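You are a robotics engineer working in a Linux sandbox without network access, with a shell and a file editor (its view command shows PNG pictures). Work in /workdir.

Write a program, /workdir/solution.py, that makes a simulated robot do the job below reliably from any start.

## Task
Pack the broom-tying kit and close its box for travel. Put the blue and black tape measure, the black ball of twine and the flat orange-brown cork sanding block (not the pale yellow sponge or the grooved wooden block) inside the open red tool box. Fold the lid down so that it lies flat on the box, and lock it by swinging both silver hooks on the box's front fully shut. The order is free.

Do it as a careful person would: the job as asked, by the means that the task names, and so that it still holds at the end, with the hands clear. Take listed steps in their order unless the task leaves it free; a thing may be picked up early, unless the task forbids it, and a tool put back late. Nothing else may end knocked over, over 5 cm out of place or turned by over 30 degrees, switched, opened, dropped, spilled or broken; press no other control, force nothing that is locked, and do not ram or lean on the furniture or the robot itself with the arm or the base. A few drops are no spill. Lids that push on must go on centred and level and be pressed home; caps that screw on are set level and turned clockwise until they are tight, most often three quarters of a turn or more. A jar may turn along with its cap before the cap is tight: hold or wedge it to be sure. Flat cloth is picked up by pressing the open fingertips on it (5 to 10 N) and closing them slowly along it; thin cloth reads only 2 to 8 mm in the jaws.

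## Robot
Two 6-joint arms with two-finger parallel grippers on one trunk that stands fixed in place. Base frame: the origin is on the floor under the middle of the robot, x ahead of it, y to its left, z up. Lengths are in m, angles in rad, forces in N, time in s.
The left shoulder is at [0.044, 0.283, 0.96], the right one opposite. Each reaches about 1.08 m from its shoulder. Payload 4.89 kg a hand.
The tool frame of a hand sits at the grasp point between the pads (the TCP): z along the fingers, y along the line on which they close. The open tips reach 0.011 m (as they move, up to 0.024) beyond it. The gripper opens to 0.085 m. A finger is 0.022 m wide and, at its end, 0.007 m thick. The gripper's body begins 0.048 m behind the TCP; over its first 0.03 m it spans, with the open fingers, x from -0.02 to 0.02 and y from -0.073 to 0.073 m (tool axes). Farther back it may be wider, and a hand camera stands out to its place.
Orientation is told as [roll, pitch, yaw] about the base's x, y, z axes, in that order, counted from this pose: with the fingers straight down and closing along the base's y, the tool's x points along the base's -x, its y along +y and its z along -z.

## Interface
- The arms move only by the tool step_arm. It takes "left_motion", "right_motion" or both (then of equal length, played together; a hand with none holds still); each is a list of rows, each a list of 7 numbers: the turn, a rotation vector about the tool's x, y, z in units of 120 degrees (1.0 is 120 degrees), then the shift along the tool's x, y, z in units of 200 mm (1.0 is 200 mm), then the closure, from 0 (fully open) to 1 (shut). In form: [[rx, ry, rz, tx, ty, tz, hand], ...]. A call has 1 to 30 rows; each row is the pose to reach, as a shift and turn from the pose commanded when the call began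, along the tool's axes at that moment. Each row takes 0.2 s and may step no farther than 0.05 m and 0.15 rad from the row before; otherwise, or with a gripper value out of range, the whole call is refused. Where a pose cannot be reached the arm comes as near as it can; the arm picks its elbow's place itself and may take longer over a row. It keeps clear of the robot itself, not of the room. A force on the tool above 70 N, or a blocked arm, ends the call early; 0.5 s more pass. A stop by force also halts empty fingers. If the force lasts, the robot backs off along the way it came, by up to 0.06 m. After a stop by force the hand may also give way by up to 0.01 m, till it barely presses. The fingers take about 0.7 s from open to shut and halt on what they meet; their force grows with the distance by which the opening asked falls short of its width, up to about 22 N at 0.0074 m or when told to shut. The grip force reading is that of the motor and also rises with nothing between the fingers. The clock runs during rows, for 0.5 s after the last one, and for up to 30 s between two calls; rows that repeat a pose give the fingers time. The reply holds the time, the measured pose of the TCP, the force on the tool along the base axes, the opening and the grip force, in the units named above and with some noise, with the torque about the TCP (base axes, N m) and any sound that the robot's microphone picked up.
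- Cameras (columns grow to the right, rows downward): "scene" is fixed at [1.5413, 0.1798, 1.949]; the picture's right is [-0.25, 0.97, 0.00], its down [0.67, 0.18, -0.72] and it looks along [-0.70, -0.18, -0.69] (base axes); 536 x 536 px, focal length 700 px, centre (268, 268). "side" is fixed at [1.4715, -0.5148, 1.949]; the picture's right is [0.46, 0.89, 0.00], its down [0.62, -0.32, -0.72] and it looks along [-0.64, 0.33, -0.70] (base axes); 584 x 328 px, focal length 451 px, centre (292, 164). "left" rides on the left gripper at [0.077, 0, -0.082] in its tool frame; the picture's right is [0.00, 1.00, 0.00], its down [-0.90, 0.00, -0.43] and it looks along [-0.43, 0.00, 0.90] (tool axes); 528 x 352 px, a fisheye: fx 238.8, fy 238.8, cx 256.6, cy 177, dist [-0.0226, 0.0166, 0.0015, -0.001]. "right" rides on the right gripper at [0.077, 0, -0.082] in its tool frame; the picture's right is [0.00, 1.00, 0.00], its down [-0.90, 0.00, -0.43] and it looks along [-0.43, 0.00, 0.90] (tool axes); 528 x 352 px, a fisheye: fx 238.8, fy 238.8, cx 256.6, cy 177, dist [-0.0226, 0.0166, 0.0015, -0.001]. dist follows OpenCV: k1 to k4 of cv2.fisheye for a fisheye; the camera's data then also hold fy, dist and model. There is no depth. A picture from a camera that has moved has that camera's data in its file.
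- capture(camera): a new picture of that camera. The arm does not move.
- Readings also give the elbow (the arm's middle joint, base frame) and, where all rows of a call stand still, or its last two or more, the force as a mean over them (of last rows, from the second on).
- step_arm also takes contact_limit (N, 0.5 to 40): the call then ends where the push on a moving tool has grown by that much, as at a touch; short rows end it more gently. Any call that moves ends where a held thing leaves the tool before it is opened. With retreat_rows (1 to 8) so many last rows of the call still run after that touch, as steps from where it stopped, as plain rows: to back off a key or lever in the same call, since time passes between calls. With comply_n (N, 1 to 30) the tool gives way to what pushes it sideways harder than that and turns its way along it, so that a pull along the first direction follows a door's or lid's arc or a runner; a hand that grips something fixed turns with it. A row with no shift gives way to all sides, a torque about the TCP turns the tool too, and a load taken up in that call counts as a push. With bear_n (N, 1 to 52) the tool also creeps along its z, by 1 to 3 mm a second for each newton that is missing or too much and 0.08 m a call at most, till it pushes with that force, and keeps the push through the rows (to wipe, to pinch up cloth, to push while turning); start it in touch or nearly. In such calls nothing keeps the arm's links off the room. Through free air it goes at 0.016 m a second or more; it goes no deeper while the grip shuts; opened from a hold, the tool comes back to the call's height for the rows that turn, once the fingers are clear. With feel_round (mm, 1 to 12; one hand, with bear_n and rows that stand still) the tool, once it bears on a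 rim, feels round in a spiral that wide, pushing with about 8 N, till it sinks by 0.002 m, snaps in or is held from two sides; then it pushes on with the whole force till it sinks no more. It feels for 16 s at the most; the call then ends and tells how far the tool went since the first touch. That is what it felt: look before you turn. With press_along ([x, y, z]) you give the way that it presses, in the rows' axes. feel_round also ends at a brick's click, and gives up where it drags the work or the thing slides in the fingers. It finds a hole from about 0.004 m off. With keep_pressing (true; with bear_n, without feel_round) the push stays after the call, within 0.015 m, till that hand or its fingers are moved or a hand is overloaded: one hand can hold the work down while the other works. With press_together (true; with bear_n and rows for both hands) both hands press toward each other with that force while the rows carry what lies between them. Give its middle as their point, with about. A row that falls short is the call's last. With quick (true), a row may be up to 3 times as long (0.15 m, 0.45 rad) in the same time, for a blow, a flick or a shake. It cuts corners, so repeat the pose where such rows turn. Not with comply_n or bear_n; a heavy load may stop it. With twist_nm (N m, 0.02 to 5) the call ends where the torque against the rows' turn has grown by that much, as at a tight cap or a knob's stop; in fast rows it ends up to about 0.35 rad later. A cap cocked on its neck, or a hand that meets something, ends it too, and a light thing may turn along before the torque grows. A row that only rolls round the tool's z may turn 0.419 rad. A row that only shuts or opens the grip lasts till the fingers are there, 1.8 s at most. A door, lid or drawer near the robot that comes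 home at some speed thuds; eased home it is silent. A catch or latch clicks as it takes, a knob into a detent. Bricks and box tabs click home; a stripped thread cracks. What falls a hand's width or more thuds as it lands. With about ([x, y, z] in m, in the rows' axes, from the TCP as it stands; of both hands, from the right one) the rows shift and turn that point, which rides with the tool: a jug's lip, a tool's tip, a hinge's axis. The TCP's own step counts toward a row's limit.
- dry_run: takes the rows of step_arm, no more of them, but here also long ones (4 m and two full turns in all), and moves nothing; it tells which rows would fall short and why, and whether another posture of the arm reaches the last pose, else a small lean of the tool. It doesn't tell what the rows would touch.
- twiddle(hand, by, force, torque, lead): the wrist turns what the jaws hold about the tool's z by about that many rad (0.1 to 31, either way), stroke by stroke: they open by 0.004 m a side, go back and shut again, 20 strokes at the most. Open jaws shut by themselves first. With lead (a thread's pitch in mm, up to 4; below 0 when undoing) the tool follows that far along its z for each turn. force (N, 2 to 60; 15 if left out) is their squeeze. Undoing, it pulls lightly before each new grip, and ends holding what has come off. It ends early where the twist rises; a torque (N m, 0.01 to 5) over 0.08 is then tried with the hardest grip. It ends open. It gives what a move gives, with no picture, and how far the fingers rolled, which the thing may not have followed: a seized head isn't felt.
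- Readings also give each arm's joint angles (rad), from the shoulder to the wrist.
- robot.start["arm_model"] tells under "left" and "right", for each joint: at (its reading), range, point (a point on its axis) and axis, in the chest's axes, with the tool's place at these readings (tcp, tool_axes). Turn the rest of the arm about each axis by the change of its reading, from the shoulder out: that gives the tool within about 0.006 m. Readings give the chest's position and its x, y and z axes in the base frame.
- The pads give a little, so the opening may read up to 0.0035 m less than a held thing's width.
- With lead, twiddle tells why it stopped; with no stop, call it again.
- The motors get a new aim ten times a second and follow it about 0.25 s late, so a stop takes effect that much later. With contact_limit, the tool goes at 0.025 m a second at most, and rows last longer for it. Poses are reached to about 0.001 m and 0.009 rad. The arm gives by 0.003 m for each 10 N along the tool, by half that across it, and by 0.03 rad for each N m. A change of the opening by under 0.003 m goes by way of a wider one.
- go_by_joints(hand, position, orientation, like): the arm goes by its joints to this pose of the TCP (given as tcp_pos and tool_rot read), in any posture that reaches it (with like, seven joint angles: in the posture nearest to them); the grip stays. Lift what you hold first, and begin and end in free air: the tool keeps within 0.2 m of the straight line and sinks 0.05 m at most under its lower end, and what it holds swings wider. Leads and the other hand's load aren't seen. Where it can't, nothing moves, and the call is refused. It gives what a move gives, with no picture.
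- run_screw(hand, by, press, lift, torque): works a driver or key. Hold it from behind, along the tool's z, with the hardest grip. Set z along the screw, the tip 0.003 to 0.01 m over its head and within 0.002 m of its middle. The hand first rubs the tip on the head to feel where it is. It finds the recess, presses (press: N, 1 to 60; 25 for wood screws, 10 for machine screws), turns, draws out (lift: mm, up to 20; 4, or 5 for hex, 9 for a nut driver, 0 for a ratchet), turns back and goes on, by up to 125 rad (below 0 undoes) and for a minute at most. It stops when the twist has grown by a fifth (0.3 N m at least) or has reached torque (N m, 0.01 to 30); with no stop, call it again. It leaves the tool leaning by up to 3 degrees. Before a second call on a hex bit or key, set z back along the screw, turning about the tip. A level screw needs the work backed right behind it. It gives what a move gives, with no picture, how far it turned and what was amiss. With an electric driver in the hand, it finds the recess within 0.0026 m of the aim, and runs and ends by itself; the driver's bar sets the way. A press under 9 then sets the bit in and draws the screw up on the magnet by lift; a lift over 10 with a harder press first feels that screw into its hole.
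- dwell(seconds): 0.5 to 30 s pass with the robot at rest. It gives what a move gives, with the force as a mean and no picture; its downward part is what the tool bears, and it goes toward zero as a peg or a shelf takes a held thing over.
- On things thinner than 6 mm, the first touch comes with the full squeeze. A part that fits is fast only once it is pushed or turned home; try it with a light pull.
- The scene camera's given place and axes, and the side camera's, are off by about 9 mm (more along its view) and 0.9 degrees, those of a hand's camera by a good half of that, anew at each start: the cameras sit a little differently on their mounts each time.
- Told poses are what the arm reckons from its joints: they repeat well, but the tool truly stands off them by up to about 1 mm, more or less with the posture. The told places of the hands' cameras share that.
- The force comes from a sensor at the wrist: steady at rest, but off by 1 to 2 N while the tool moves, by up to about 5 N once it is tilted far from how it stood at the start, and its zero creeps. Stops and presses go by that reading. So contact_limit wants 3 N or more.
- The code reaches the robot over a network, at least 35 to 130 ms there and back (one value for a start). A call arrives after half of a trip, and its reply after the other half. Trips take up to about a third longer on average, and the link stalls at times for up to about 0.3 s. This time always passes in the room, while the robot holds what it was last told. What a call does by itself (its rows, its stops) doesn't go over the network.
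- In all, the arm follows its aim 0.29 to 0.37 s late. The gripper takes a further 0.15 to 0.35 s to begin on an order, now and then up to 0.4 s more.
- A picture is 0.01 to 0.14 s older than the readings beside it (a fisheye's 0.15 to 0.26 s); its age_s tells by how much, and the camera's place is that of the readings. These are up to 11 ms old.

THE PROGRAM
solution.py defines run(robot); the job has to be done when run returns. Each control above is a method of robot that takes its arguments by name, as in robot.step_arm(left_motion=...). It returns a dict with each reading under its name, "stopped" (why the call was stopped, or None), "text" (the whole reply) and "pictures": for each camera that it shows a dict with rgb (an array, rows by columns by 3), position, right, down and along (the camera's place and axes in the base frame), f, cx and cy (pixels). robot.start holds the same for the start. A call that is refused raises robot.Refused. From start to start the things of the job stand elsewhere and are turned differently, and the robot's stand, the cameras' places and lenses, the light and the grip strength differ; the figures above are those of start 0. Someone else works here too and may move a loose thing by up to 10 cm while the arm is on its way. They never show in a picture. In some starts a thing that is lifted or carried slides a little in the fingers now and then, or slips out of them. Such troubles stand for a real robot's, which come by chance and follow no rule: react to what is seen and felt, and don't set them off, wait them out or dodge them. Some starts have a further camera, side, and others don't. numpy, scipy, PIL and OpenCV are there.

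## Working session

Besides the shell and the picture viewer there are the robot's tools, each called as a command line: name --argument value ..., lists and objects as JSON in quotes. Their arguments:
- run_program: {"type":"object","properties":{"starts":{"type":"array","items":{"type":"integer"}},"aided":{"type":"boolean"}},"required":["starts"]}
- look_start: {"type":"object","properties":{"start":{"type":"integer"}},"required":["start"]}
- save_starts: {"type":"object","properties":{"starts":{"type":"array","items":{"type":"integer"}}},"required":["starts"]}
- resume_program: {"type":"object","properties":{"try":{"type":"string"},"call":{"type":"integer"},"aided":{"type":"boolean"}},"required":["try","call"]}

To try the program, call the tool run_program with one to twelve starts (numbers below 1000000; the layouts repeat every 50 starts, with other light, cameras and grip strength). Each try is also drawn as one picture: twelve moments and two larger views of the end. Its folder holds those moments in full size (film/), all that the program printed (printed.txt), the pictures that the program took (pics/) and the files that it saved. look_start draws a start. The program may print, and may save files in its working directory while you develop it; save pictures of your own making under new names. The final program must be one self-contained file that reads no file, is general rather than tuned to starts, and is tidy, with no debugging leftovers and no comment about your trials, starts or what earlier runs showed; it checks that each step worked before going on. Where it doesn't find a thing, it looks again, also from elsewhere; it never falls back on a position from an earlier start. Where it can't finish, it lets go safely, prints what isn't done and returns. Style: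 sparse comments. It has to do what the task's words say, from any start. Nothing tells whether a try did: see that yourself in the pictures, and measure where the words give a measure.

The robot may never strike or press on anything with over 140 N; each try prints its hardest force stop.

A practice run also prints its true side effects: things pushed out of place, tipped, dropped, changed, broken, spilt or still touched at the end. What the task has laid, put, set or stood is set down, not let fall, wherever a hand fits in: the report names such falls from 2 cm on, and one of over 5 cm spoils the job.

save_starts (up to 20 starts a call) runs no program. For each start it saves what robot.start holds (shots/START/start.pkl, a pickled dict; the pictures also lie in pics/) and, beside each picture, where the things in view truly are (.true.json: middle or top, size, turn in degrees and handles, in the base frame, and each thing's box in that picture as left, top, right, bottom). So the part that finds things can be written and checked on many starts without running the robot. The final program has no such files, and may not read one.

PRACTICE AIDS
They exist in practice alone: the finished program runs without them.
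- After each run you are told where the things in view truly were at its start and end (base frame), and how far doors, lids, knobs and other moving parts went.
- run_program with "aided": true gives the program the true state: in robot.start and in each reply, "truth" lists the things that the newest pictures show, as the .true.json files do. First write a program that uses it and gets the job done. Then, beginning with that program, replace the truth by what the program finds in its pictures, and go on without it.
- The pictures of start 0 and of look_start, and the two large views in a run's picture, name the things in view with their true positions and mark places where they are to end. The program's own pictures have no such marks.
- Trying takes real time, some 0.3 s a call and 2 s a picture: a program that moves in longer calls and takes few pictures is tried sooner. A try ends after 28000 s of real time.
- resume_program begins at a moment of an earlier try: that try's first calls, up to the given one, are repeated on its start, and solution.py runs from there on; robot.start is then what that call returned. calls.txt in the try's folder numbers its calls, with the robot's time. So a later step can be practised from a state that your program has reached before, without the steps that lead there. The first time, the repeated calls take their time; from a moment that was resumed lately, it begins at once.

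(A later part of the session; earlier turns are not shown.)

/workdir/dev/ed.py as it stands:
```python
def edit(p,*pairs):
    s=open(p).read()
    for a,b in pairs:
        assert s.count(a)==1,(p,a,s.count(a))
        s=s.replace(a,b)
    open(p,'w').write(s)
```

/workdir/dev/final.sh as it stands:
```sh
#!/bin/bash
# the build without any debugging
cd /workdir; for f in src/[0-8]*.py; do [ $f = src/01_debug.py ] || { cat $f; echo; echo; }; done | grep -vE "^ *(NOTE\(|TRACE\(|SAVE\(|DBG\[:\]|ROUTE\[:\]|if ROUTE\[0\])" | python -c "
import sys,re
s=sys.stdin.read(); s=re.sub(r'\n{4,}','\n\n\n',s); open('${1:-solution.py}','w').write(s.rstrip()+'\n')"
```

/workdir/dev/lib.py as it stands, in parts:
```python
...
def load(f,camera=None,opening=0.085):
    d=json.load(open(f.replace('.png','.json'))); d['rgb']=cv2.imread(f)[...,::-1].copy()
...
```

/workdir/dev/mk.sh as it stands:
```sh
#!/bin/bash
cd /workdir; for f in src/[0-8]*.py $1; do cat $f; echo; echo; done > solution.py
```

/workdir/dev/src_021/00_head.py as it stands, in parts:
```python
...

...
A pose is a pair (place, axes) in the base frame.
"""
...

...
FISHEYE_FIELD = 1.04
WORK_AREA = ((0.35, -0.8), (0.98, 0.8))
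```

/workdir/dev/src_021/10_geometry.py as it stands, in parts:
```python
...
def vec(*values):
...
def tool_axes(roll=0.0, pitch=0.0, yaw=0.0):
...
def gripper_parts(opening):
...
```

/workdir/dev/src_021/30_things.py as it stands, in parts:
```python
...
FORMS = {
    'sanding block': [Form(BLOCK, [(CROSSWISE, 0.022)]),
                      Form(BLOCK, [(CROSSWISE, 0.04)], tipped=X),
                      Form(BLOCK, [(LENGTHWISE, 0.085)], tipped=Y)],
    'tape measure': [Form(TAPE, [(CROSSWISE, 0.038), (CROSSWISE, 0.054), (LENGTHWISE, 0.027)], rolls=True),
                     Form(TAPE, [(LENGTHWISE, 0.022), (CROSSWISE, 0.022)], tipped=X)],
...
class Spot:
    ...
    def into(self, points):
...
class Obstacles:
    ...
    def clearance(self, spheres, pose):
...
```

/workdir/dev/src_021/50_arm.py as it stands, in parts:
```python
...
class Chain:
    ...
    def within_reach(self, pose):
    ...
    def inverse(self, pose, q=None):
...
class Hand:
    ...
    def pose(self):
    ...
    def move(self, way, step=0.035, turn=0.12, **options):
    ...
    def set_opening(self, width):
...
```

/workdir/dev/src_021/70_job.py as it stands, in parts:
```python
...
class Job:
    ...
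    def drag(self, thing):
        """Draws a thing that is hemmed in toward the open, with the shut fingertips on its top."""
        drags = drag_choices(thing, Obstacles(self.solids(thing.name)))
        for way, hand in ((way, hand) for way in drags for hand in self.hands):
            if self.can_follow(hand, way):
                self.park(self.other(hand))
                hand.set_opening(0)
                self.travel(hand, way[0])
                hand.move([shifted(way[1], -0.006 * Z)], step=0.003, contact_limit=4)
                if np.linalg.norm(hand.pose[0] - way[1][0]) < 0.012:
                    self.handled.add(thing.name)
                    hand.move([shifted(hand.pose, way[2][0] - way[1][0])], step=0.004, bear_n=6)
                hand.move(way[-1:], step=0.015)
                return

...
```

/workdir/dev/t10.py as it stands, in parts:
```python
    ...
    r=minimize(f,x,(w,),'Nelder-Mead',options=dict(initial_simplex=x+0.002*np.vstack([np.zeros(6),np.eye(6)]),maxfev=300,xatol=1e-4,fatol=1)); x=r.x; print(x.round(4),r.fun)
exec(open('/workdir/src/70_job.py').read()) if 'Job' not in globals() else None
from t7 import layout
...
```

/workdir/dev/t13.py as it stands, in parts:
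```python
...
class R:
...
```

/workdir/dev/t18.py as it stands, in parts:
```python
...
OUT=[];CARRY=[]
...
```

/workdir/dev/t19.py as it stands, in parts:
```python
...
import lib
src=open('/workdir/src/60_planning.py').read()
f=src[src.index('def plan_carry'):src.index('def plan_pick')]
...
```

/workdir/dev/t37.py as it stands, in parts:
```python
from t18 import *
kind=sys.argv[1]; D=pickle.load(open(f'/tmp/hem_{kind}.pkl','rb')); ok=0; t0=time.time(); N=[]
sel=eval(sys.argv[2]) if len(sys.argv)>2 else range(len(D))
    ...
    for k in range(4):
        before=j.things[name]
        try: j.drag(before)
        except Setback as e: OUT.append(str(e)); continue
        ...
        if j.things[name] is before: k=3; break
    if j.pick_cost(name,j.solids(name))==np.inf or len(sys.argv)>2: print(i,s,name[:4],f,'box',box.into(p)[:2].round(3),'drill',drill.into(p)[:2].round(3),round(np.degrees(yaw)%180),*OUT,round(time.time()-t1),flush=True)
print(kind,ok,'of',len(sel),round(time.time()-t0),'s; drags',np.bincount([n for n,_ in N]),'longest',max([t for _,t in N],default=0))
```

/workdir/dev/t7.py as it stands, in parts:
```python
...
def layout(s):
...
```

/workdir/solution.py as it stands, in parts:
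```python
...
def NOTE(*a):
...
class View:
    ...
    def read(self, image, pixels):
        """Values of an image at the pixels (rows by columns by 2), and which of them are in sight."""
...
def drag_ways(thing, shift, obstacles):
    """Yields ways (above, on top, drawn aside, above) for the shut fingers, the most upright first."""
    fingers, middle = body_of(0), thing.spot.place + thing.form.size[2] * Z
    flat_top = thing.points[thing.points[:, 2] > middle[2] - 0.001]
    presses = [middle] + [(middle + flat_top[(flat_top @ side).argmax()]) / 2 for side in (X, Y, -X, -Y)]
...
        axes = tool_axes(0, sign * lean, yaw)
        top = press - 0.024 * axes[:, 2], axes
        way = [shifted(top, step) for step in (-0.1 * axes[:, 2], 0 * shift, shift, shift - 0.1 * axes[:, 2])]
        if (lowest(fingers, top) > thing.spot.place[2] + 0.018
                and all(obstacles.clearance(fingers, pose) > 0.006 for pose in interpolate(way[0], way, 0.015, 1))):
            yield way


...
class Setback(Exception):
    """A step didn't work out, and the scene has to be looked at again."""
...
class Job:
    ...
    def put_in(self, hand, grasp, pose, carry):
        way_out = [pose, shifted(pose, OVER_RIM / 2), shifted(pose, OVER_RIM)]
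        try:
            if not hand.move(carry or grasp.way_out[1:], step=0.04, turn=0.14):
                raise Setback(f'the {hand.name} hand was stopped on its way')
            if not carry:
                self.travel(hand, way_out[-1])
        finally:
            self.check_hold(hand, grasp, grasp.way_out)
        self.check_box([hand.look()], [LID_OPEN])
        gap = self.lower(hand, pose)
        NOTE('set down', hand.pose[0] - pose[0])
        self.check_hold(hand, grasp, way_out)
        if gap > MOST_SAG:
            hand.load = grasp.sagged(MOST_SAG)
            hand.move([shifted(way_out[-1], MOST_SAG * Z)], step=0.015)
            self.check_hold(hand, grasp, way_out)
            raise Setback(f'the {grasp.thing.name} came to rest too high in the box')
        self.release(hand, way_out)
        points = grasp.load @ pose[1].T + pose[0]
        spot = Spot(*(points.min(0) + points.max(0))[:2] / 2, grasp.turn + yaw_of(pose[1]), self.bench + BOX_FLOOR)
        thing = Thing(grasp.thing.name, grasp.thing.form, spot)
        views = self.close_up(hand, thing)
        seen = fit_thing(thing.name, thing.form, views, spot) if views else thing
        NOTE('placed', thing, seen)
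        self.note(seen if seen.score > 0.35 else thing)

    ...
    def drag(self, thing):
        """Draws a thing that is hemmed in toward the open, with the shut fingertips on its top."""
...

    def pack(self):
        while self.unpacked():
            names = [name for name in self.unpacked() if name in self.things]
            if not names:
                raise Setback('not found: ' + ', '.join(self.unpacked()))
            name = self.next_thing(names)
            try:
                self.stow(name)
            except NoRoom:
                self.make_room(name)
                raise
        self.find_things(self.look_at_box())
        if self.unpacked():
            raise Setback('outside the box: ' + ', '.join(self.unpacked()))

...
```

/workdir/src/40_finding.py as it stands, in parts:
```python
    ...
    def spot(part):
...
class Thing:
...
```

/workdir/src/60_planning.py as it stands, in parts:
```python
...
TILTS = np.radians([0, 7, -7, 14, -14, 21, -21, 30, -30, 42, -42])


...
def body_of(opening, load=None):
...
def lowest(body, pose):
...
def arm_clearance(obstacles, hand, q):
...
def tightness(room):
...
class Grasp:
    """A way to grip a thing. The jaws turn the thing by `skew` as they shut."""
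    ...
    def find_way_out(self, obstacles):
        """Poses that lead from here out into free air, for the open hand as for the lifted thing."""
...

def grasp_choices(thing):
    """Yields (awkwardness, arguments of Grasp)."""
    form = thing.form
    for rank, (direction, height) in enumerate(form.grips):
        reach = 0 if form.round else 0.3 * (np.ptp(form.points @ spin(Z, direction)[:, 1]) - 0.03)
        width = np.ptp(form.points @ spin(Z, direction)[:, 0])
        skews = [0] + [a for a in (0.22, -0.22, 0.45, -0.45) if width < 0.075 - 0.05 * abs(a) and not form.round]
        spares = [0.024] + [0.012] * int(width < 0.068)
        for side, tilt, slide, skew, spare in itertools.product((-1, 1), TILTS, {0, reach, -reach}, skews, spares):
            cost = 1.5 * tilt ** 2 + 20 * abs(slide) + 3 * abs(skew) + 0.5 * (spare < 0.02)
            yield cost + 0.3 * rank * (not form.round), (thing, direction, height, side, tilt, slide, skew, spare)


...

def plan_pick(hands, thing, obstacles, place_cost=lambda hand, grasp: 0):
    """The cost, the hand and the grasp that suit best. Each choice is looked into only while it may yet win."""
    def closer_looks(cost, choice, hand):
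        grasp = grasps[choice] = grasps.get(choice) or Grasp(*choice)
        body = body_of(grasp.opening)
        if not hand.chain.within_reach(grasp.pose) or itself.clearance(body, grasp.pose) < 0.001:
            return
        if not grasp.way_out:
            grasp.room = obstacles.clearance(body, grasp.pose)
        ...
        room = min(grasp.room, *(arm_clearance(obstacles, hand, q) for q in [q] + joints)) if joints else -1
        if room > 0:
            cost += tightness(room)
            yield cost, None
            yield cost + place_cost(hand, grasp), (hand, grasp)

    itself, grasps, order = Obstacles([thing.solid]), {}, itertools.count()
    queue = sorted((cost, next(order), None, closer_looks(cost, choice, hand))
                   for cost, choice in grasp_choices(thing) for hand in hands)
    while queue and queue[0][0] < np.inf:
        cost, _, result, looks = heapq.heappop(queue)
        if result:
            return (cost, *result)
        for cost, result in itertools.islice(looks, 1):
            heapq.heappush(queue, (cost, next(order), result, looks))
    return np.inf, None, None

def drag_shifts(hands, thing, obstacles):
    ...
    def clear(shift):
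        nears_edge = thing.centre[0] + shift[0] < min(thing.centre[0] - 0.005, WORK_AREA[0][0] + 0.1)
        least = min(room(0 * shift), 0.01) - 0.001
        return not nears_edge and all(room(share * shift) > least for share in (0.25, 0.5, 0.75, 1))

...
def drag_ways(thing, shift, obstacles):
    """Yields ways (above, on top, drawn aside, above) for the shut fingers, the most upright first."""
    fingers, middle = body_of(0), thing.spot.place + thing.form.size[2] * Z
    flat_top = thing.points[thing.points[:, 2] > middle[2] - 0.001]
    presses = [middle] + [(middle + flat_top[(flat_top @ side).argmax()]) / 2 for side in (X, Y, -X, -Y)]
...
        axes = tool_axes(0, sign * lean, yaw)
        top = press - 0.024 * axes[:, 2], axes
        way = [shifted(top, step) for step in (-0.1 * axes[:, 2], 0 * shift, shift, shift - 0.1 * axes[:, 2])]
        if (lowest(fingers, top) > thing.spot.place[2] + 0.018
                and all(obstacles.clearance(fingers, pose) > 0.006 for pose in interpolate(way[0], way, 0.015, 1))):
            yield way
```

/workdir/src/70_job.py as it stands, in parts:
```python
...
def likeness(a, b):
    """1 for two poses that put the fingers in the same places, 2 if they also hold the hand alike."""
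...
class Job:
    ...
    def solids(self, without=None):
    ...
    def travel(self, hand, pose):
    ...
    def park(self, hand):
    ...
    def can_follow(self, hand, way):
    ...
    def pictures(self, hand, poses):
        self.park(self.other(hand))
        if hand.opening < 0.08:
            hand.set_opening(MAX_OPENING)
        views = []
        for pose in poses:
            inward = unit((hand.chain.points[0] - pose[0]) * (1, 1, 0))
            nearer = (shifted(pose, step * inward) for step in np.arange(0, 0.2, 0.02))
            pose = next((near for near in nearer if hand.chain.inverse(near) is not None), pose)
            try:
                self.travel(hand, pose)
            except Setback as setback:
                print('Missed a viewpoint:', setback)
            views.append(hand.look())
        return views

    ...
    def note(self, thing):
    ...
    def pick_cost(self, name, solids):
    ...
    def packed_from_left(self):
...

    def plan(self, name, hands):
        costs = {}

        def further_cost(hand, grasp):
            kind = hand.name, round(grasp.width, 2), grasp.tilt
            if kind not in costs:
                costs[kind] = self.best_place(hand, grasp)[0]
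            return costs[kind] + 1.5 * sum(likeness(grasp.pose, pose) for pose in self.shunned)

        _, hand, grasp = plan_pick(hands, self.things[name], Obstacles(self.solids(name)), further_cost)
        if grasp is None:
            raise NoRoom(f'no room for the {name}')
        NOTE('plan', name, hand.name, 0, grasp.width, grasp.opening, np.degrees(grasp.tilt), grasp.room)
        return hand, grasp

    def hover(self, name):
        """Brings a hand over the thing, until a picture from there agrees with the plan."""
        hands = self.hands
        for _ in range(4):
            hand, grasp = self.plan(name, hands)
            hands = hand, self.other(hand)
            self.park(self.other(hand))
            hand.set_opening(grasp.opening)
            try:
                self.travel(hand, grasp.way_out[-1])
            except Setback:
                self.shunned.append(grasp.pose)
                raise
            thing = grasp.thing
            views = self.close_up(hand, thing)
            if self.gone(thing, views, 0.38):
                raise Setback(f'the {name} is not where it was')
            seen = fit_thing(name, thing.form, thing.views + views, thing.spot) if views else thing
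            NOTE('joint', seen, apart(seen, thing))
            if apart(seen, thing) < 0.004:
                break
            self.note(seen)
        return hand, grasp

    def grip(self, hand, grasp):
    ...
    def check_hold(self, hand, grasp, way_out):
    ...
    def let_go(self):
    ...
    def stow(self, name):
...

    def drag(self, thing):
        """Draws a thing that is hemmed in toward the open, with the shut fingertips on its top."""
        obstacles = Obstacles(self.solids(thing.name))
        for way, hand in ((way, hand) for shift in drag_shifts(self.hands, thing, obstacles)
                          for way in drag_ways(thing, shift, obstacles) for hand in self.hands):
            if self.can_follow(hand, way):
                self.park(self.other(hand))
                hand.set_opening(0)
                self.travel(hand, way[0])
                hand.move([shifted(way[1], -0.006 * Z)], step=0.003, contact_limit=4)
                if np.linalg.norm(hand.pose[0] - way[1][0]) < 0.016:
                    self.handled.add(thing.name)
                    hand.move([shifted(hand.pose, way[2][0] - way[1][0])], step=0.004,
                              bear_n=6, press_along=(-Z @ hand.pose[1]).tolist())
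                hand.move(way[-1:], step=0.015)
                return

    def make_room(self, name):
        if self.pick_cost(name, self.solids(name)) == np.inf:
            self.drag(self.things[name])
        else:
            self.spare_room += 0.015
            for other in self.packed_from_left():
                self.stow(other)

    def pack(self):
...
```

```bash
cd /workdir; export OMP_NUM_THREADS=1 OPENBLAS_NUM_THREADS=1; python - <<'E'
import sys,re; sys.path.insert(0,'dev')
from ed import edit
edit('src/60_planning.py',
("[(middle + flat_top[(flat_top @ side).argmax()]) / 2 for side in (X, Y, -X, -Y)]","[0.6 * middle + 0.4 * flat_top[(flat_top @ side).argmax()] for side in (X, Y, -X, -Y)]"),
("        top = press - 0.024 * axes[:, 2], axes\n","        top = press - axes @ vec(-0.011 * np.sign(sign * lean), 0, 0.024), axes\n"))
edit('src/70_job.py',("way[1][0]) < 0.016:","way[1][0]) < 0.012:"))
E
cd dev; python - <<'E'
from lib import *
for t in (0,0.5,-0.5,1,-1):
    axes=tool_axes(0,t,0.7); top=-axes@vec(-0.011*np.sign(t),0,0.024),axes
    P=np.vstack(gripper_parts(0))@axes.T+top[0]; print(t,P[P[:,2]<P[:,2].min()+1e-6].mean(0).round(4),round(lowest(body_of(0),top),4))
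E
```

```text
0 [-0.     -0.     -0.0002] -0.0002
0.5 [-0.0001 -0.0001 -0.0002] -0.0002
-0.5 [ 0.0001  0.0001 -0.0002] -0.0002
1 [-0.0002 -0.0001 -0.0001] -0.0001
-1 [ 0.0002  0.0001 -0.0001] -0.0173
```

```bash
cd /workdir; dev/mk.sh; python - <<'E'
s=open('solution.py').read()
s=s.replace("DBG=[]","DBG=[]; FORCED=[]; LEAN=[0]")
s=s.replace("itertools.product(np.linspace(0, 1, 5), presses,","itertools.product(np.linspace(LEAN[0], 1, 3), presses,")
s=s.replace("""    def pack(self):
""","""    def pack(self):
        for name, lean in (('sanding block', 0.75), ('tape measure', 1), ('ball of twine', 1)):
            if name not in FORCED:
                FORCED.append(name); LEAN[0] = lean; NOTE('forced drag', name)
                self.drag(self.things[name]); LEAN[0] = 0
                raise Setback('dragged ' + name)
""")
open('solution.py','w').write(s); print(s.count('LEAN['))
E
```

```text
3
```

run_program --starts '[100,127]'

```text
start 100: the program ran to its end; ended at 782 s after 255 calls; force stops 0; side effects: none; picture: runs/026_start100/film.png
truly, at the start (base frame, m): tape measure middle [0.7, -0.219, 0.893], turned -70.0 degrees; tool box middle [0.752, 0.15, 0.922], turned -90.0 degrees; ball of twine middle [0.611, -0.476, 0.895], turned 174.0 degrees; sanding block middle [0.811, -0.193, 0.875], turned -99.0 degrees; tool box lid middle [0.914, 0.15, 1.07], turned to 105.0 degrees (shut 0.0, open 105.0); left tool box latch middle [0.642, 0.242, 0.955], turned to 60.0 degrees (shut 0.0, open 60.0); right tool box latch middle [0.642, 0.002, 0.955], turned to 60.0 degrees (shut 0.0, open 60.0)
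truly, at the end (base frame, m): tape measure middle [0.749, 0.109, 0.897], turned 90.0 degrees; tool box middle [0.752, 0.15, 0.922], turned -90.0 degrees; ball of twine middle [0.75, 0.009, 0.899], turned -152.0 degrees; sanding block middle [0.749, 0.228, 0.879], turned -99.0 degrees; tool box lid middle [0.749, 0.15, 1.017], turned to -0.0 degrees (shut 0.0, open 105.0); left tool box latch middle [0.642, 0.265, 0.974], turned to 0.0 degrees (shut 0.0, open 60.0); right tool box latch middle [0.642, 0.025, 0.974], turned to 0.0 degrees (shut 0.0, open 60.0)
truly, parts that move: tool box lid turns from 0 (shut) to 105 (open) degrees: 105 at the start, -0 to 105 on the way, -0 at the end; left tool box latch turns from 0 (shut) to 60 (open) degrees: 60 at the start, 0 to 60 on the way, 0 at the end; right tool box latch turns from 0 (shut) to 60 (open) degrees: 60 at the start, -0 to 60 on the way, 0 at the end; drill chuck turns from 0 (shut) to 360 (open) degrees: 0 at the start, 0 to 0 on the way, 0 at the end; drill direction switch slides from -5 (shut) to 5 (open) mm: 5 at the start, 5 to 5 on the way, 5 at the end; drill trigger slides from 0 (shut) to 8 (open) mm: -0 at the start, -0 to -0 on the way, -0 at the end; drill battery release latch turns from 0 (shut) to 14 (open) degrees: -0 at the start, -0 to -0 on the way, -0 at the end; broom head bristles turns from 0 (shut) to 28 (open) degrees: 0.1 at the start, 0.1 to 0.1 on the way, 0.1 at the end
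Setback: dragged sanding block
Setback: dragged tape measure
Setback: dragged ball of twine
Done: packed, closed and locked.

start 127: the program ran to its end; ended at 773 s after 257 calls; force stops 0; side effects: none; picture: runs/026_start127/film.png
truly, at the start (base frame, m): tape measure middle [0.722, -0.361, 0.893], turned 125.0 degrees; tool box middle [0.759, 0.16, 0.922], turned -92.0 degrees; ball of twine middle [0.578, -0.493, 0.895], turned 19.0 degrees; sanding block middle [0.674, -0.222, 0.875], turned -83.0 degrees; tool box lid middle [0.921, 0.154, 1.07], turned to 105.0 degrees (shut 0.0, open 105.0); left tool box latch middle [0.653, 0.256, 0.955], turned to 60.0 degrees (shut 0.0, open 60.0); right tool box latch middle [0.644, 0.016, 0.955], turned to 60.0 degrees (shut 0.0, open 60.0)
truly, at the end (base frame, m): tape measure middle [0.764, 0.28, 0.897], turned -93.0 degrees; tool box middle [0.759, 0.16, 0.922], turned -92.0 degrees; ball of twine middle [0.755, 0.017, 0.899], turned 61.0 degrees; sanding block middle [0.759, 0.138, 0.879], turned 88.0 degrees; tool box lid middle [0.756, 0.16, 1.017], turned to -0.0 degrees (shut 0.0, open 105.0); left tool box latch middle [0.653, 0.279, 0.974], turned to 0.0 degrees (shut 0.0, open 60.0); right tool box latch middle [0.645, 0.039, 0.974], turned to 0.0 degrees (shut 0.0, open 60.0)
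truly, parts that move: tool box lid turns from 0 (shut) to 105 (open) degrees: 105 at the start, -0 to 105 on the way, -0 at the end; left tool box latch turns from 0 (shut) to 60 (open) degrees: 60 at the start, -0 to 60 on the way, 0 at the end; right tool box latch turns from 0 (shut) to 60 (open) degrees: 60 at the start, 0 to 60 on the way, 0 at the end; drill chuck turns from 0 (shut) to 360 (open) degrees: 0 at the start, 0 to 0 on the way, 0 at the end; drill trigger slides from 0 (shut) to 8 (open) mm: -0 at the start, -0 to -0 on the way, -0 at the end; drill direction switch slides from -5 (shut) to 5 (open) mm: 5 at the start, 5 to 5 on the way, 5 at the end; drill battery release latch turns from 0 (shut) to 14 (open) degrees: -0 at the start, -0 to -0 on the way, -0 at the end; broom head bristles turns from 0 (shut) to 28 (open) degrees: 0.1 at the start, 0.1 to 0.1 on the way, 0.1 at the end
Setback: dragged sanding block
Setback: dragged tape measure
Setback: dragged ball of twine
Done: packed, closed and locked.
```

```bash
cd /workdir; for s in 100 127; do grep -E "^# found|forced drag|bear_n" runs/026_start$s/trace.txt | sed 's/| next.*//; s/ w 0.0.*//' | head -18 | cut -c1-110; echo; done; dev/mk.sh; python - <<'E'
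s=open('solution.py').read()
s=s.replace("        if gap > MOST_SAG:\n","        FORCED.append(grasp.thing.name)\n        if gap > MOST_SAG or FORCED.count(grasp.thing.name) == 1:\n").replace("DBG=[]","DBG=[]; FORCED=[]")
open('solution.py','w').write(s); print(s.count('FORCED'))
E
```

```text
# found sand/f0 (0.8112,-0.1917,81.1) s=0.71 
# found tape/f0 (0.6996,-0.2189,111.2) s=0.67 
# found ball/f0 (0.6095,-0.4739,0.0) s=0.59 
# forced drag sanding block
    103.1 r [0.7861, -0.1562, 0.914] [-0.004, 0.756, -2.623] F [2.9, -3.9, 5.4]
# found sand/f0 (0.7932,-0.1506,83.0) s=0.74 
# found tape/f0 (0.6992,-0.2189,110.5) s=0.71 
# found ball/f0 (0.6090,-0.4735,0.0) s=0.61 
# forced drag tape measure
    239.9 r [0.6011, -0.2037, 0.8957] [0.002, 1.003, 2.101] F [-2.9, 0.7, -3.2]
# found sand/f0 (0.7933,-0.1505,83.0) s=0.74 
# found tape/f0 (0.7024,-0.2200,112.0) s=0.70 
# found ball/f0 (0.6095,-0.4737,0.0) s=0.61 
# forced drag ball of twine
    377.1 r [0.5744, -0.458, 0.955] [-0.009, 1.009, 1.044] F [-3.4, 2.9, 5.9]
# found sand/f0 (0.7933,-0.1506,83.1) s=0.74 
# found tape/f0 (0.7020,-0.2201,112.8) s=0.70 
# found ball/f0 (0.6192,-0.4714,0.0) s=0.59 

# found sand/f0 (0.6734,-0.2218,96.6) s=0.76 
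# found tape/f0 (0.7209,-0.3599,126.8) s=0.53 
# found ball/f0 (0.5771,-0.4909,0.0) s=0.64 
# forced drag sanding block
    103.9 r [0.5909, -0.2113, 0.9146] [-0.005, 0.751, 1.042] F [3.0, -0.8, 7.9]
# found sand/f0 (0.5844,-0.2218,97.3) s=0.75 
# found tape/f0 (0.7202,-0.3601,122.8) s=0.54 
# found ball/f0 (0.5774,-0.4906,0.0) s=0.64 
# forced drag tape measure
    234.1 r [0.6748, -0.3399, 0.941] [-0.001, 0.998, 1.567] F [1.6, -2.5, 2.0]
# found sand/f0 (0.5844,-0.2216,97.3) s=0.75 
# found tape/f0 (0.7206,-0.3625,125.9) s=0.53 
# found ball/f0 (0.5768,-0.4906,0.0) s=0.63 
# forced drag ball of twine
    366.0 r [0.4962, -0.4742, 0.9467] [-0.002, 0.998, 1.042] F [1.3, -1.1, 1.7]
# found sand/f0 (0.5844,-0.2217,97.3) s=0.75 
# found tape/f0 (0.7205,-0.3623,125.5) s=0.52 
# found ball/f0 (0.5764,-0.4907,0.0) s=0.64 

3
```

run_program --starts '[133,109]'

```text
start 133: the program ran to its end; ended at 1000 s after 335 calls; force stops 0; side effects: none; picture: runs/027_start133/film.png
truly, at the start (base frame, m): tape measure middle [0.479, -0.187, 0.893], turned -23.0 degrees; tool box middle [0.652, 0.15, 0.922], turned -90.0 degrees; ball of twine middle [0.607, -0.519, 0.895], turned -4.0 degrees; sanding block middle [0.473, 0.037, 0.875], turned -40.0 degrees; tool box lid middle [0.814, 0.15, 1.07], turned to 105.0 degrees (shut 0.0, open 105.0); left tool box latch middle [0.542, 0.242, 0.955], turned to 60.0 degrees (shut 0.0, open 60.0); right tool box latch middle [0.542, 0.002, 0.955], turned to 60.0 degrees (shut 0.0, open 60.0)
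truly, at the end (base frame, m): tape measure middle [0.695, 0.29, 0.897], turned -135.0 degrees; tool box middle [0.652, 0.15, 0.922], turned -90.0 degrees; ball of twine middle [0.695, 0.05, 0.899], turned -30.0 degrees; sanding block middle [0.665, 0.189, 0.879], turned 0.0 degrees; tool box lid middle [0.649, 0.15, 1.017], turned to -0.0 degrees (shut 0.0, open 105.0); left tool box latch middle [0.542, 0.265, 0.974], turned to 0.0 degrees (shut 0.0, open 60.0); right tool box latch middle [0.542, 0.025, 0.974], turned to 0.0 degrees (shut 0.0, open 60.0); drill direction switch middle [0.709, -0.379, 1.024], slid to 0.005 (shut -0.005, open 0.005); cordless drill middle [0.714, -0.379, 0.998], turned 82.0 degrees
truly, parts that move: tool box lid turns from 0 (shut) to 105 (open) degrees: 105 at the start, -0 to 105 on the way, -0 at the end; left tool box latch turns from 0 (shut) to 60 (open) degrees: 60 at the start, -0 to 60 on the way, 0 at the end; right tool box latch turns from 0 (shut) to 60 (open) degrees: 60 at the start, -0 to 60 on the way, 0 at the end; drill direction switch slides from -5 (shut) to 5 (open) mm: 5 at the start, 5 to 5 on the way, 5 at the end; drill trigger slides from 0 (shut) to 8 (open) mm: -0 at the start, -0 to -0 on the way, -0 at the end; drill chuck turns from 0 (shut) to 360 (open) degrees: 0 at the start, 0 to 0 on the way, 0 at the end; drill battery release latch turns from 0 (shut) to 14 (open) degrees: -0 at the start, -0 to -0 on the way, -0 at the end; broom head bristles turns from 0 (shut) to 28 (open) degrees: 0.1 at the start, 0.1 to 0.1 on the way, 0.1 at the end
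Setback: the sanding block came to rest too high in the box
Setback: the ball of twine is not where it was
Setback: the tape measure came to rest too high in the box
Setback: the ball of twine came to rest too high in the box
Done: packed, closed and locked.

start 109: the program ran to its end; ended at 881 s after 293 calls; force stops 0; side effects: none; picture: runs/027_start109/film.png
truly, at the start (base frame, m): tape measure middle [0.483, 0.023, 0.893], turned -150.0 degrees; tool box middle [0.652, 0.2, 0.922], turned -90.0 degrees; ball of twine middle [0.527, -0.383, 0.895], turned -50.0 degrees; sanding block middle [0.491, -0.241, 0.875], turned -9.0 degrees; tool box lid middle [0.814, 0.2, 1.07], turned to 105.0 degrees (shut 0.0, open 105.0); left tool box latch middle [0.542, 0.292, 0.955], turned to 60.0 degrees (shut 0.0, open 60.0); right tool box latch middle [0.542, 0.052, 0.955], turned to 60.0 degrees (shut 0.0, open 60.0); drill chuck middle [0.728, -0.231, 1.058], turned to 0.0 degrees (shut 0.0, open 360.0)
truly, at the end (base frame, m): tape measure middle [0.649, 0.258, 0.897], turned -90.0 degrees; tool box middle [0.652, 0.2, 0.922], turned -90.0 degrees; ball of twine middle [0.664, 0.056, 0.899], turned -6.0 degrees; sanding block middle [0.634, 0.137, 0.879], turned -180.0 degrees; tool box lid middle [0.649, 0.2, 1.017], turned to -0.0 degrees (shut 0.0, open 105.0); left tool box latch middle [0.542, 0.315, 0.974], turned to 0.0 degrees (shut 0.0, open 60.0); right tool box latch middle [0.542, 0.075, 0.974], turned to 0.0 degrees (shut 0.0, open 60.0)
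truly, parts that move: tool box lid turns from 0 (shut) to 105 (open) degrees: 105 at the start, -0 to 105 on the way, -0 at the end; left tool box latch turns from 0 (shut) to 60 (open) degrees: 60 at the start, 0 to 60 on the way, 0 at the end; right tool box latch turns from 0 (shut) to 60 (open) degrees: 60 at the start, -0 to 60 on the way, 0 at the end; drill chuck turns from 0 (shut) to 360 (open) degrees: 0 at the start, 0 to 0 on the way, 0 at the end; drill direction switch slides from -5 (shut) to 5 (open) mm: 5 at the start, 5 to 5 on the way, 5 at the end; drill trigger slides from 0 (shut) to 8 (open) mm: -0 at the start, -0 to -0 on the way, -0 at the end; drill battery release latch turns from 0 (shut) to 14 (open) degrees: -0 at the start, -0 to -0 on the way, -0 at the end; broom head bristles turns from 0 (shut) to 28 (open) degrees: 0.1 at the start, 0.1 to 0.1 on the way, 0.1 at the end
Setback: the tape measure came to rest too high in the box
Setback: the sanding block came to rest too high in the box
Setback: the ball of twine came to rest too high in the box
Done: packed, closed and locked.
```

```bash
cd /workdir; export OMP_NUM_THREADS=1 OPENBLAS_NUM_THREADS=1; cp -r src dev/src_027; python - <<'E'
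import sys,re; sys.path.insert(0,'dev')
from ed import edit
edit('src/60_planning.py',
("TILTS = np.radians([0, 7, -7, 14, -14, 21, -21, 30, -30, 42, -42])\n","TILTS, SIDE_TILTS = np.radians([0, 7, -7, 14, -14, 21, -21, 30, -30, 42, -42]), np.radians([50, 58, 66])\n"),
("def grasp_choices(thing):","def grasp_choices(thing, tilts):"),
("itertools.product((-1, 1), TILTS, {0","itertools.product((-1, 1), tilts, {0"),
("place_cost=lambda hand, grasp: 0):","place_cost=lambda hand, grasp: 0, tilts=TILTS):"),
("in grasp_choices(thing) for hand","in grasp_choices(thing, tilts) for hand"))
edit('src/70_job.py',
("""    def drag(self, thing):
""","""    def draw_out(self, thing):
        \"\"\"Grips a thing that is hemmed in from the side and sets it down in the open. False if there is no way.\"\"\"
        def landing_cost(hand, grasp):
            landing = vec(*grasp.way_out[-1][0][:2], grasp.pose[0][2]), grasp.pose[1]
            room = obstacles.clearance(body_of(grasp.opening, grasp.load), landing)
            safe = room > 0.01 and landing[0][0] > NEAR_EDGE and self.can_follow(hand, [grasp.pose, landing])
            return tightness(room) + self.distaste(grasp) if safe else np.inf

        obstacles = Obstacles(self.solids(thing.name))
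        _, hand, grasp = plan_pick(self.hands, thing, obstacles, landing_cost, SIDE_TILTS)
        if grasp:
            self.approach(hand, grasp)
            self.grip(hand, grasp)
            hand.move(grasp.way_out[1:], step=0.015)
            self.check_hold(hand, grasp, grasp.way_out)
            self.let_go()
        return bool(grasp)

    def drag(self, thing):
"""),
("""        if self.pick_cost(name, self.solids(name)) == np.inf:
            self.drag(self.things[name])
        else:
            self.spare_room += 0.015
            for other in self.packed_from_left():
                self.stow(other)
""","""        if self.pick_cost(name, self.solids(name)) < np.inf:
            self.spare_room += 0.015
            for other in self.packed_from_left():
                self.stow(other)
        elif not self.draw_out(self.things[name]):
            self.drag(self.things[name])
"""),
("""            self.park(self.other(hand))
            hand.set_opening(grasp.opening)
            try:
                self.travel(hand, grasp.way_out[-1])
            except Setback:
                self.shunned.append(grasp.pose)
                raise
""","""            self.approach(hand, grasp)
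"""),
("""    def hover(self, name):
""","""    def approach(self, hand, grasp):
        self.park(self.other(hand))
        hand.set_opening(grasp.opening)
        try:
            self.travel(hand, grasp.way_out[-1])
        except Setback:
            self.shunned.append(grasp.pose)
            raise

    def hover(self, name):
"""),
("""    def plan(self, name, hands):
""","""    def distaste(self, grasp):
        return 1.5 * sum(likeness(grasp.pose, pose) for pose in self.shunned)

    def plan(self, name, hands):
"""),
("costs[kind] + 1.5 * sum(likeness(grasp.pose, pose) for pose in self.shunned)","costs[kind] + self.distaste(grasp)"))
edit('src/60_planning.py',("min(thing.centre[0] - 0.005, WORK_AREA[0][0] + 0.1)","min(thing.centre[0] - 0.005, NEAR_EDGE)"))
edit('src/00_head.py',("WORK_AREA = ((0.35, -0.8), (0.98, 0.8))\n","WORK_AREA = ((0.35, -0.8), (0.98, 0.8))\nNEAR_EDGE = WORK_AREA[0][0] + 0.1\n"))
s=open('dev/t37.py').read()
s=s.replace("try: j.drag(before)","try: j.make_room(name)").replace("kind=sys.argv[1];","""_lg=Job.let_go
def lg(s):
    for h in s.hands:
        if h.load is not None:
            P=h.load@h.pose[1].T+h.pose[0]; t=CUR[0]; s.note(Thing(t.name,t.form,Spot(*(P.min(0)+P.max(0))[:2]/2,t.spot.yaw,0.86))); OUT.append(f'OUT{(s.things[t.name].centre-t.centre)[:2].round(3).tolist()}')
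    _lg(s)
Job.let_go=lg; CUR=[0]; USED=[]
kind=sys.argv[1];""").replace("before=j.things[name]","before=CUR[0]=j.things[name]").replace("    if j.pick_cost(name,j.solids(name))==np.inf or","    USED.append((name[:4],f,''.join(o[0] for o in OUT if o[:3] in('OUT','DRA'))))\n    if j.pick_cost(name,j.solids(name))==np.inf or")+"import collections; print(sorted(collections.Counter(USED).items()))\n"
open('dev/t37.py','w').write(s)
E
cd dev; timeout 570 python t37.py near > /tmp/a.txt 2>&1 & timeout 570 python t37.py any > /tmp/b.txt 2>&1; wait; cut -c1-600 /tmp/a.txt | tail -12; cut -c1-600 /tmp/b.txt | tail -12
```

```text
5 23 tape 0 box [ 0.185 -0.213] drill [ 0.331 -0.076] 33 DRAG[] 31
15 19 tape 0 box [ 0.17 -0.2 ] drill [ 0.342 -0.059] 66 DRAG[] 26
31 23 tape 0 box [ 0.182 -0.201] drill [ 0.342 -0.071] 31 DRAG[] 28
40 32 tape 0 box [ 0.156 -0.201] drill [ 0.339 -0.045] 1 DRAG[] 16
49 23 tape 0 box [ 0.188 -0.215] drill [ 0.329 -0.079] 13 DRAG[] 27
56 37 tape 0 box [ 0.164 -0.203] drill [ 0.337 -0.054] 171 DRAG[] 22
61 0 sand 0 box [ 0.153 -0.377] drill [ 0.164 -0.067] 93 DRAG[] 32
near 57 of 64 521 s; drags [ 0 57] longest 16
[(('ball', 0, 'D'), 1), (('sand', 0, 'D'), 39), (('tape', 0, 'D'), 22), (('tape', 0, 'O'), 2)]
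11 10 tape 1 box [ 0.116 -0.432] drill [ 0.104 -0.038] 65 DRAG[] 11
44 17 ball 1 box [ 0.12  -0.417] drill [ 0.12  -0.039] 14 DRAG[] 13
52 29 tape 0 box [ 0.124 -0.168] drill [ 0.412 -0.026] 94 DRAG[] 19
any 70 of 73 330 s; drags [ 0 70] longest 19
[(('ball', 0, 'D'), 4), (('ball', 1, 'D'), 5), (('sand', 0, 'D'), 22), (('sand', 1, 'D'), 18), (('sand', 1, 'O'), 4), (('tape', 0, 'D'), 7), (('tape', 1, 'D'), 11), (('tape', 1, 'O'), 2)]
```

```bash
cd /workdir/dev; export OMP_NUM_THREADS=1 OPENBLAS_NUM_THREADS=1; cat > t38.py <<'E'
from t18 import *
import collections
for kind,i in (('near',8),('near',24),('near',63),('near',0),('near',36),('any',0),('any',19),('any',3)):
    s,name,f,p,yaw=pickle.load(open(f'/tmp/hem_{kind}.pkl','rb'))[i]
    hands,box,drill,things=layout(s); t=Thing(name,FORMS[name][f],Spot(p[0],p[1],yaw,0.86))
    j=Job(R(hands[0].robot.start)); j.box,j.drill,j.bench,j.things=box,drill,0.86,{name:t}; O=Obstacles(j.solids(name)); it=Obstacles([t.solid])
    C=collections.Counter()
    for c,ch in grasp_choices(t,np.radians([50,58,66,75])):
        g=Grasp(*ch); b=body_of(g.opening); k=round(np.degrees(g.tilt))
        hs=[h for h in j.hands if h.chain.within_reach(g.pose)]
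        if not hs: continue
        if it.clearance(b,g.pose)<0.001: C[k,'self']+=1; continue
        g.room=O.clearance(b,g.pose)
        if g.room<0: C[k,'room']+=1; continue
        hs=[h for h in hs if (q:=h.chain.inverse(g.pose)) is not None and arm_clearance(O,h,q)>0]
        if not hs: C[k,'arm']+=1; continue
        g.find_way_out(O)
        if not g.way_out: C[k,'way']+=1; continue
        L=vec(*g.way_out[-1][0][:2],g.pose[0][2]),g.pose[1]
        C[k,'landroom' if O.clearance(body_of(g.opening,g.load),L)<0.01 else 'ok' if any(j.can_follow(h,[g.pose,L]) for h in hs) else 'follow']+=1
    print(kind,i,name[:4],f,drill.into(p)[:2].round(3),round(np.degrees(yaw)%180),dict(sorted(C.items())))
E
python t38.py
```

```text
near 8 ball 0 [ 0.113 -0.022] 4 {(50, 'arm'): 1, (50, 'room'): 9, (50, 'self'): 6, (58, 'arm'): 1, (58, 'landroom'): 1, (58, 'room'): 14, (66, 'room'): 15, (75, 'room'): 14}
near 24 tape 0 [ 0.104 -0.007] 168 {(50, 'arm'): 3, (50, 'room'): 115, (50, 'self'): 8, (58, 'room'): 118, (58, 'self'): 8, (66, 'room'): 110, (66, 'self'): 8, (75, 'room'): 84, (75, 'self'): 22}
near 63 tape 0 [0.112 0.007] 53 {(50, 'arm'): 6, (50, 'room'): 112, (50, 'self'): 8, (58, 'arm'): 19, (58, 'room'): 99, (58, 'self'): 8, (66, 'arm'): 24, (66, 'room'): 90, (66, 'self'): 8, (75, 'arm'): 14, (75, 'room'): 78, (75, 'self'): 22}
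near 0 tape 0 [ 0.32  -0.062] 24 {(50, 'room'): 59, (50, 'self'): 4, (58, 'ok'): 2, (58, 'room'): 57, (58, 'self'): 4, (66, 'arm'): 5, (66, 'follow'): 4, (66, 'room'): 50, (66, 'self'): 4, (75, 'arm'): 4, (75, 'room'): 48, (75, 'self'): 11}
near 36 tape 0 [0.307 0.009] 178 {(50, 'arm'): 4, (50, 'room'): 72, (50, 'self'): 6, (58, 'room'): 69, (58, 'self'): 5, (66, 'arm'): 3, (66, 'room'): 62, (66, 'self'): 5, (75, 'room'): 56, (75, 'self'): 14}
any 0 ball 0 [ 0.12  -0.039] 161 {(50, 'arm'): 2, (50, 'room'): 9, (50, 'self'): 5, (50, 'way'): 1, (58, 'arm'): 1, (58, 'landroom'): 1, (58, 'room'): 15, (66, 'arm'): 1, (66, 'landroom'): 1, (66, 'room'): 15, (75, 'follow'): 1, (75, 'room'): 15}
any 19 ball 1 [ 0.127 -0.017] 6 {(50, 'arm'): 1, (50, 'room'): 5, (50, 'self'): 3, (58, 'room'): 6, (58, 'self'): 3, (66, 'room'): 6, (66, 'self'): 3, (75, 'room'): 6, (75, 'self'): 3}
any 3 tape 0 [ 0.1   -0.022] 14 {(50, 'room'): 65, (50, 'self'): 5, (58, 'arm'): 3, (58, 'room'): 59, (58, 'self'): 4, (66, 'room'): 62, (66, 'self'): 4, (75, 'room'): 55, (75, 'self'): 11}
```

```bash
cd /workdir; rm -r src; cp -r dev/src_027 src; dev/final.sh; awk 'length>120' solution.py; grep -nE "NOTE|DBG|ROUTE|TRACE|SAVE|FORCED|LEAN\[|open\(" solution.py; wc -l solution.py; python -c "import solution"; rm -rf __pycache__; diff dev/solution_022.py solution.py | grep '^>'
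```

```text
1579 solution.py
> CARRY_HEIGHT, SAG, MOST_SAG, SQUEEZE, RELEASE = 0.035, 0.011, 0.056, 0.013, 0.014
>         return vec(obstacles.clearance(body, pose), arm_clearance(obstacles, hand, q), lowest(body, pose) - floor)
>         first, last = (np.minimum(end, margin) - 0.004 for end in ends)
>         growth = 0.002 * np.arange(len(steps))[:, None]
>         needs = np.minimum(np.minimum(first + growth, last + growth[::-1]), margin)
>         ends_first = np.argsort(np.minimum(growth, growth[::-1])[:, 0])
>         return all((room(steps[i]) > needs[i]).all() for i in ends_first)
>     def sagged(self, depth):
>         """The room that the load takes if it may have slid down in the fingers by that much."""
>         return np.vstack([self.load, self.load - depth * Z @ self.pose[1]])
> 
>     body, floor = body_of(grasp.width, grasp.sagged(SAG)), box.place[2] + CARRY_HEIGHT
> def plan_pick(hands, thing, obstacles, place_cost=lambda hand, grasp: 0):
> def drag_shifts(hands, thing, obstacles):
>     """Clear shifts along the bench, those first after which the thing is easiest to grip."""
>     def clear(shift):
>         nears_edge = thing.centre[0] + shift[0] < min(thing.centre[0] - 0.005, WORK_AREA[0][0] + 0.1)
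>         least = min(room(0 * shift), 0.01) - 0.001
>         return not nears_edge and all(room(share * shift) > least for share in (0.25, 0.5, 0.75, 1))
> 
>     def cost(shift):
>         x, y, z = thing.spot.place + shift
>         gripping = plan_pick(hands, Thing(thing.name, thing.form, Spot(x, y, thing.spot.yaw, z)), obstacles)[0]
>         return min(gripping, 20) + 20 * (np.linalg.norm(shift) + shift[0]) - 30 * min(room(shift), 0.04)
> 
>     cargo = spheres_of(thing.points)
>     shifts = [length * spin(Z, heading) @ X for length in (0.045, 0.09) for heading in np.arange(16) * np.pi / 8]
>     return sorted(filter(clear, shifts), key=cost)
> 
> 
> def drag_ways(thing, shift, obstacles):
>     """Yields ways (above, on top, drawn aside, above) for the shut fingers, the most upright first."""
>     fingers, middle = body_of(0), thing.spot.place + thing.form.size[2] * Z
>     flat_top = thing.points[thing.points[:, 2] > middle[2] - 0.001]
>     presses = [middle] + [0.6 * middle + 0.4 * flat_top[(flat_top @ side).argmax()] for side in (X, Y, -X, -Y)]
>     for lean, press, sign, yaw in itertools.product(np.linspace(0, 1, 5), presses, (1, -1), np.arange(12) * np.pi / 6):
>         axes = tool_axes(0, sign * lean, yaw)
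>         top = press - axes @ vec(-0.011 * np.sign(sign * lean), 0, 0.024), axes
>         way = [shifted(top, step) for step in (-0.1 * axes[:, 2], 0 * shift, shift, shift - 0.1 * axes[:, 2])]
>         if (lowest(fingers, top) > thing.spot.place[2] + 0.018
>                 and all(obstacles.clearance(fingers, pose) > 0.006 for pose in interpolate(way[0], way, 0.015, 1))):
>             yield way
>         return plan_pick(self.hands, self.things[name], Obstacles(solids))[0]
>         if gap > MOST_SAG:
>             hand.load = grasp.sagged(MOST_SAG)
>             hand.move([shifted(way_out[-1], MOST_SAG * Z)], step=0.015)
>             raise Setback(f'the {grasp.thing.name} came to rest too high in the box')
>                 depth = lowest(body_of(hand.opening), start) - self.bench
>         obstacles = Obstacles(self.solids(thing.name))
>         for way, hand in ((way, hand) for shift in drag_shifts(self.hands, thing, obstacles)
>                           for way in drag_ways(thing, shift, obstacles) for hand in self.hands):
>                     hand.move([shifted(hand.pose, way[2][0] - way[1][0])], step=0.004,
>                               bear_n=6, press_along=(-Z @ hand.pose[1]).tolist())
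```

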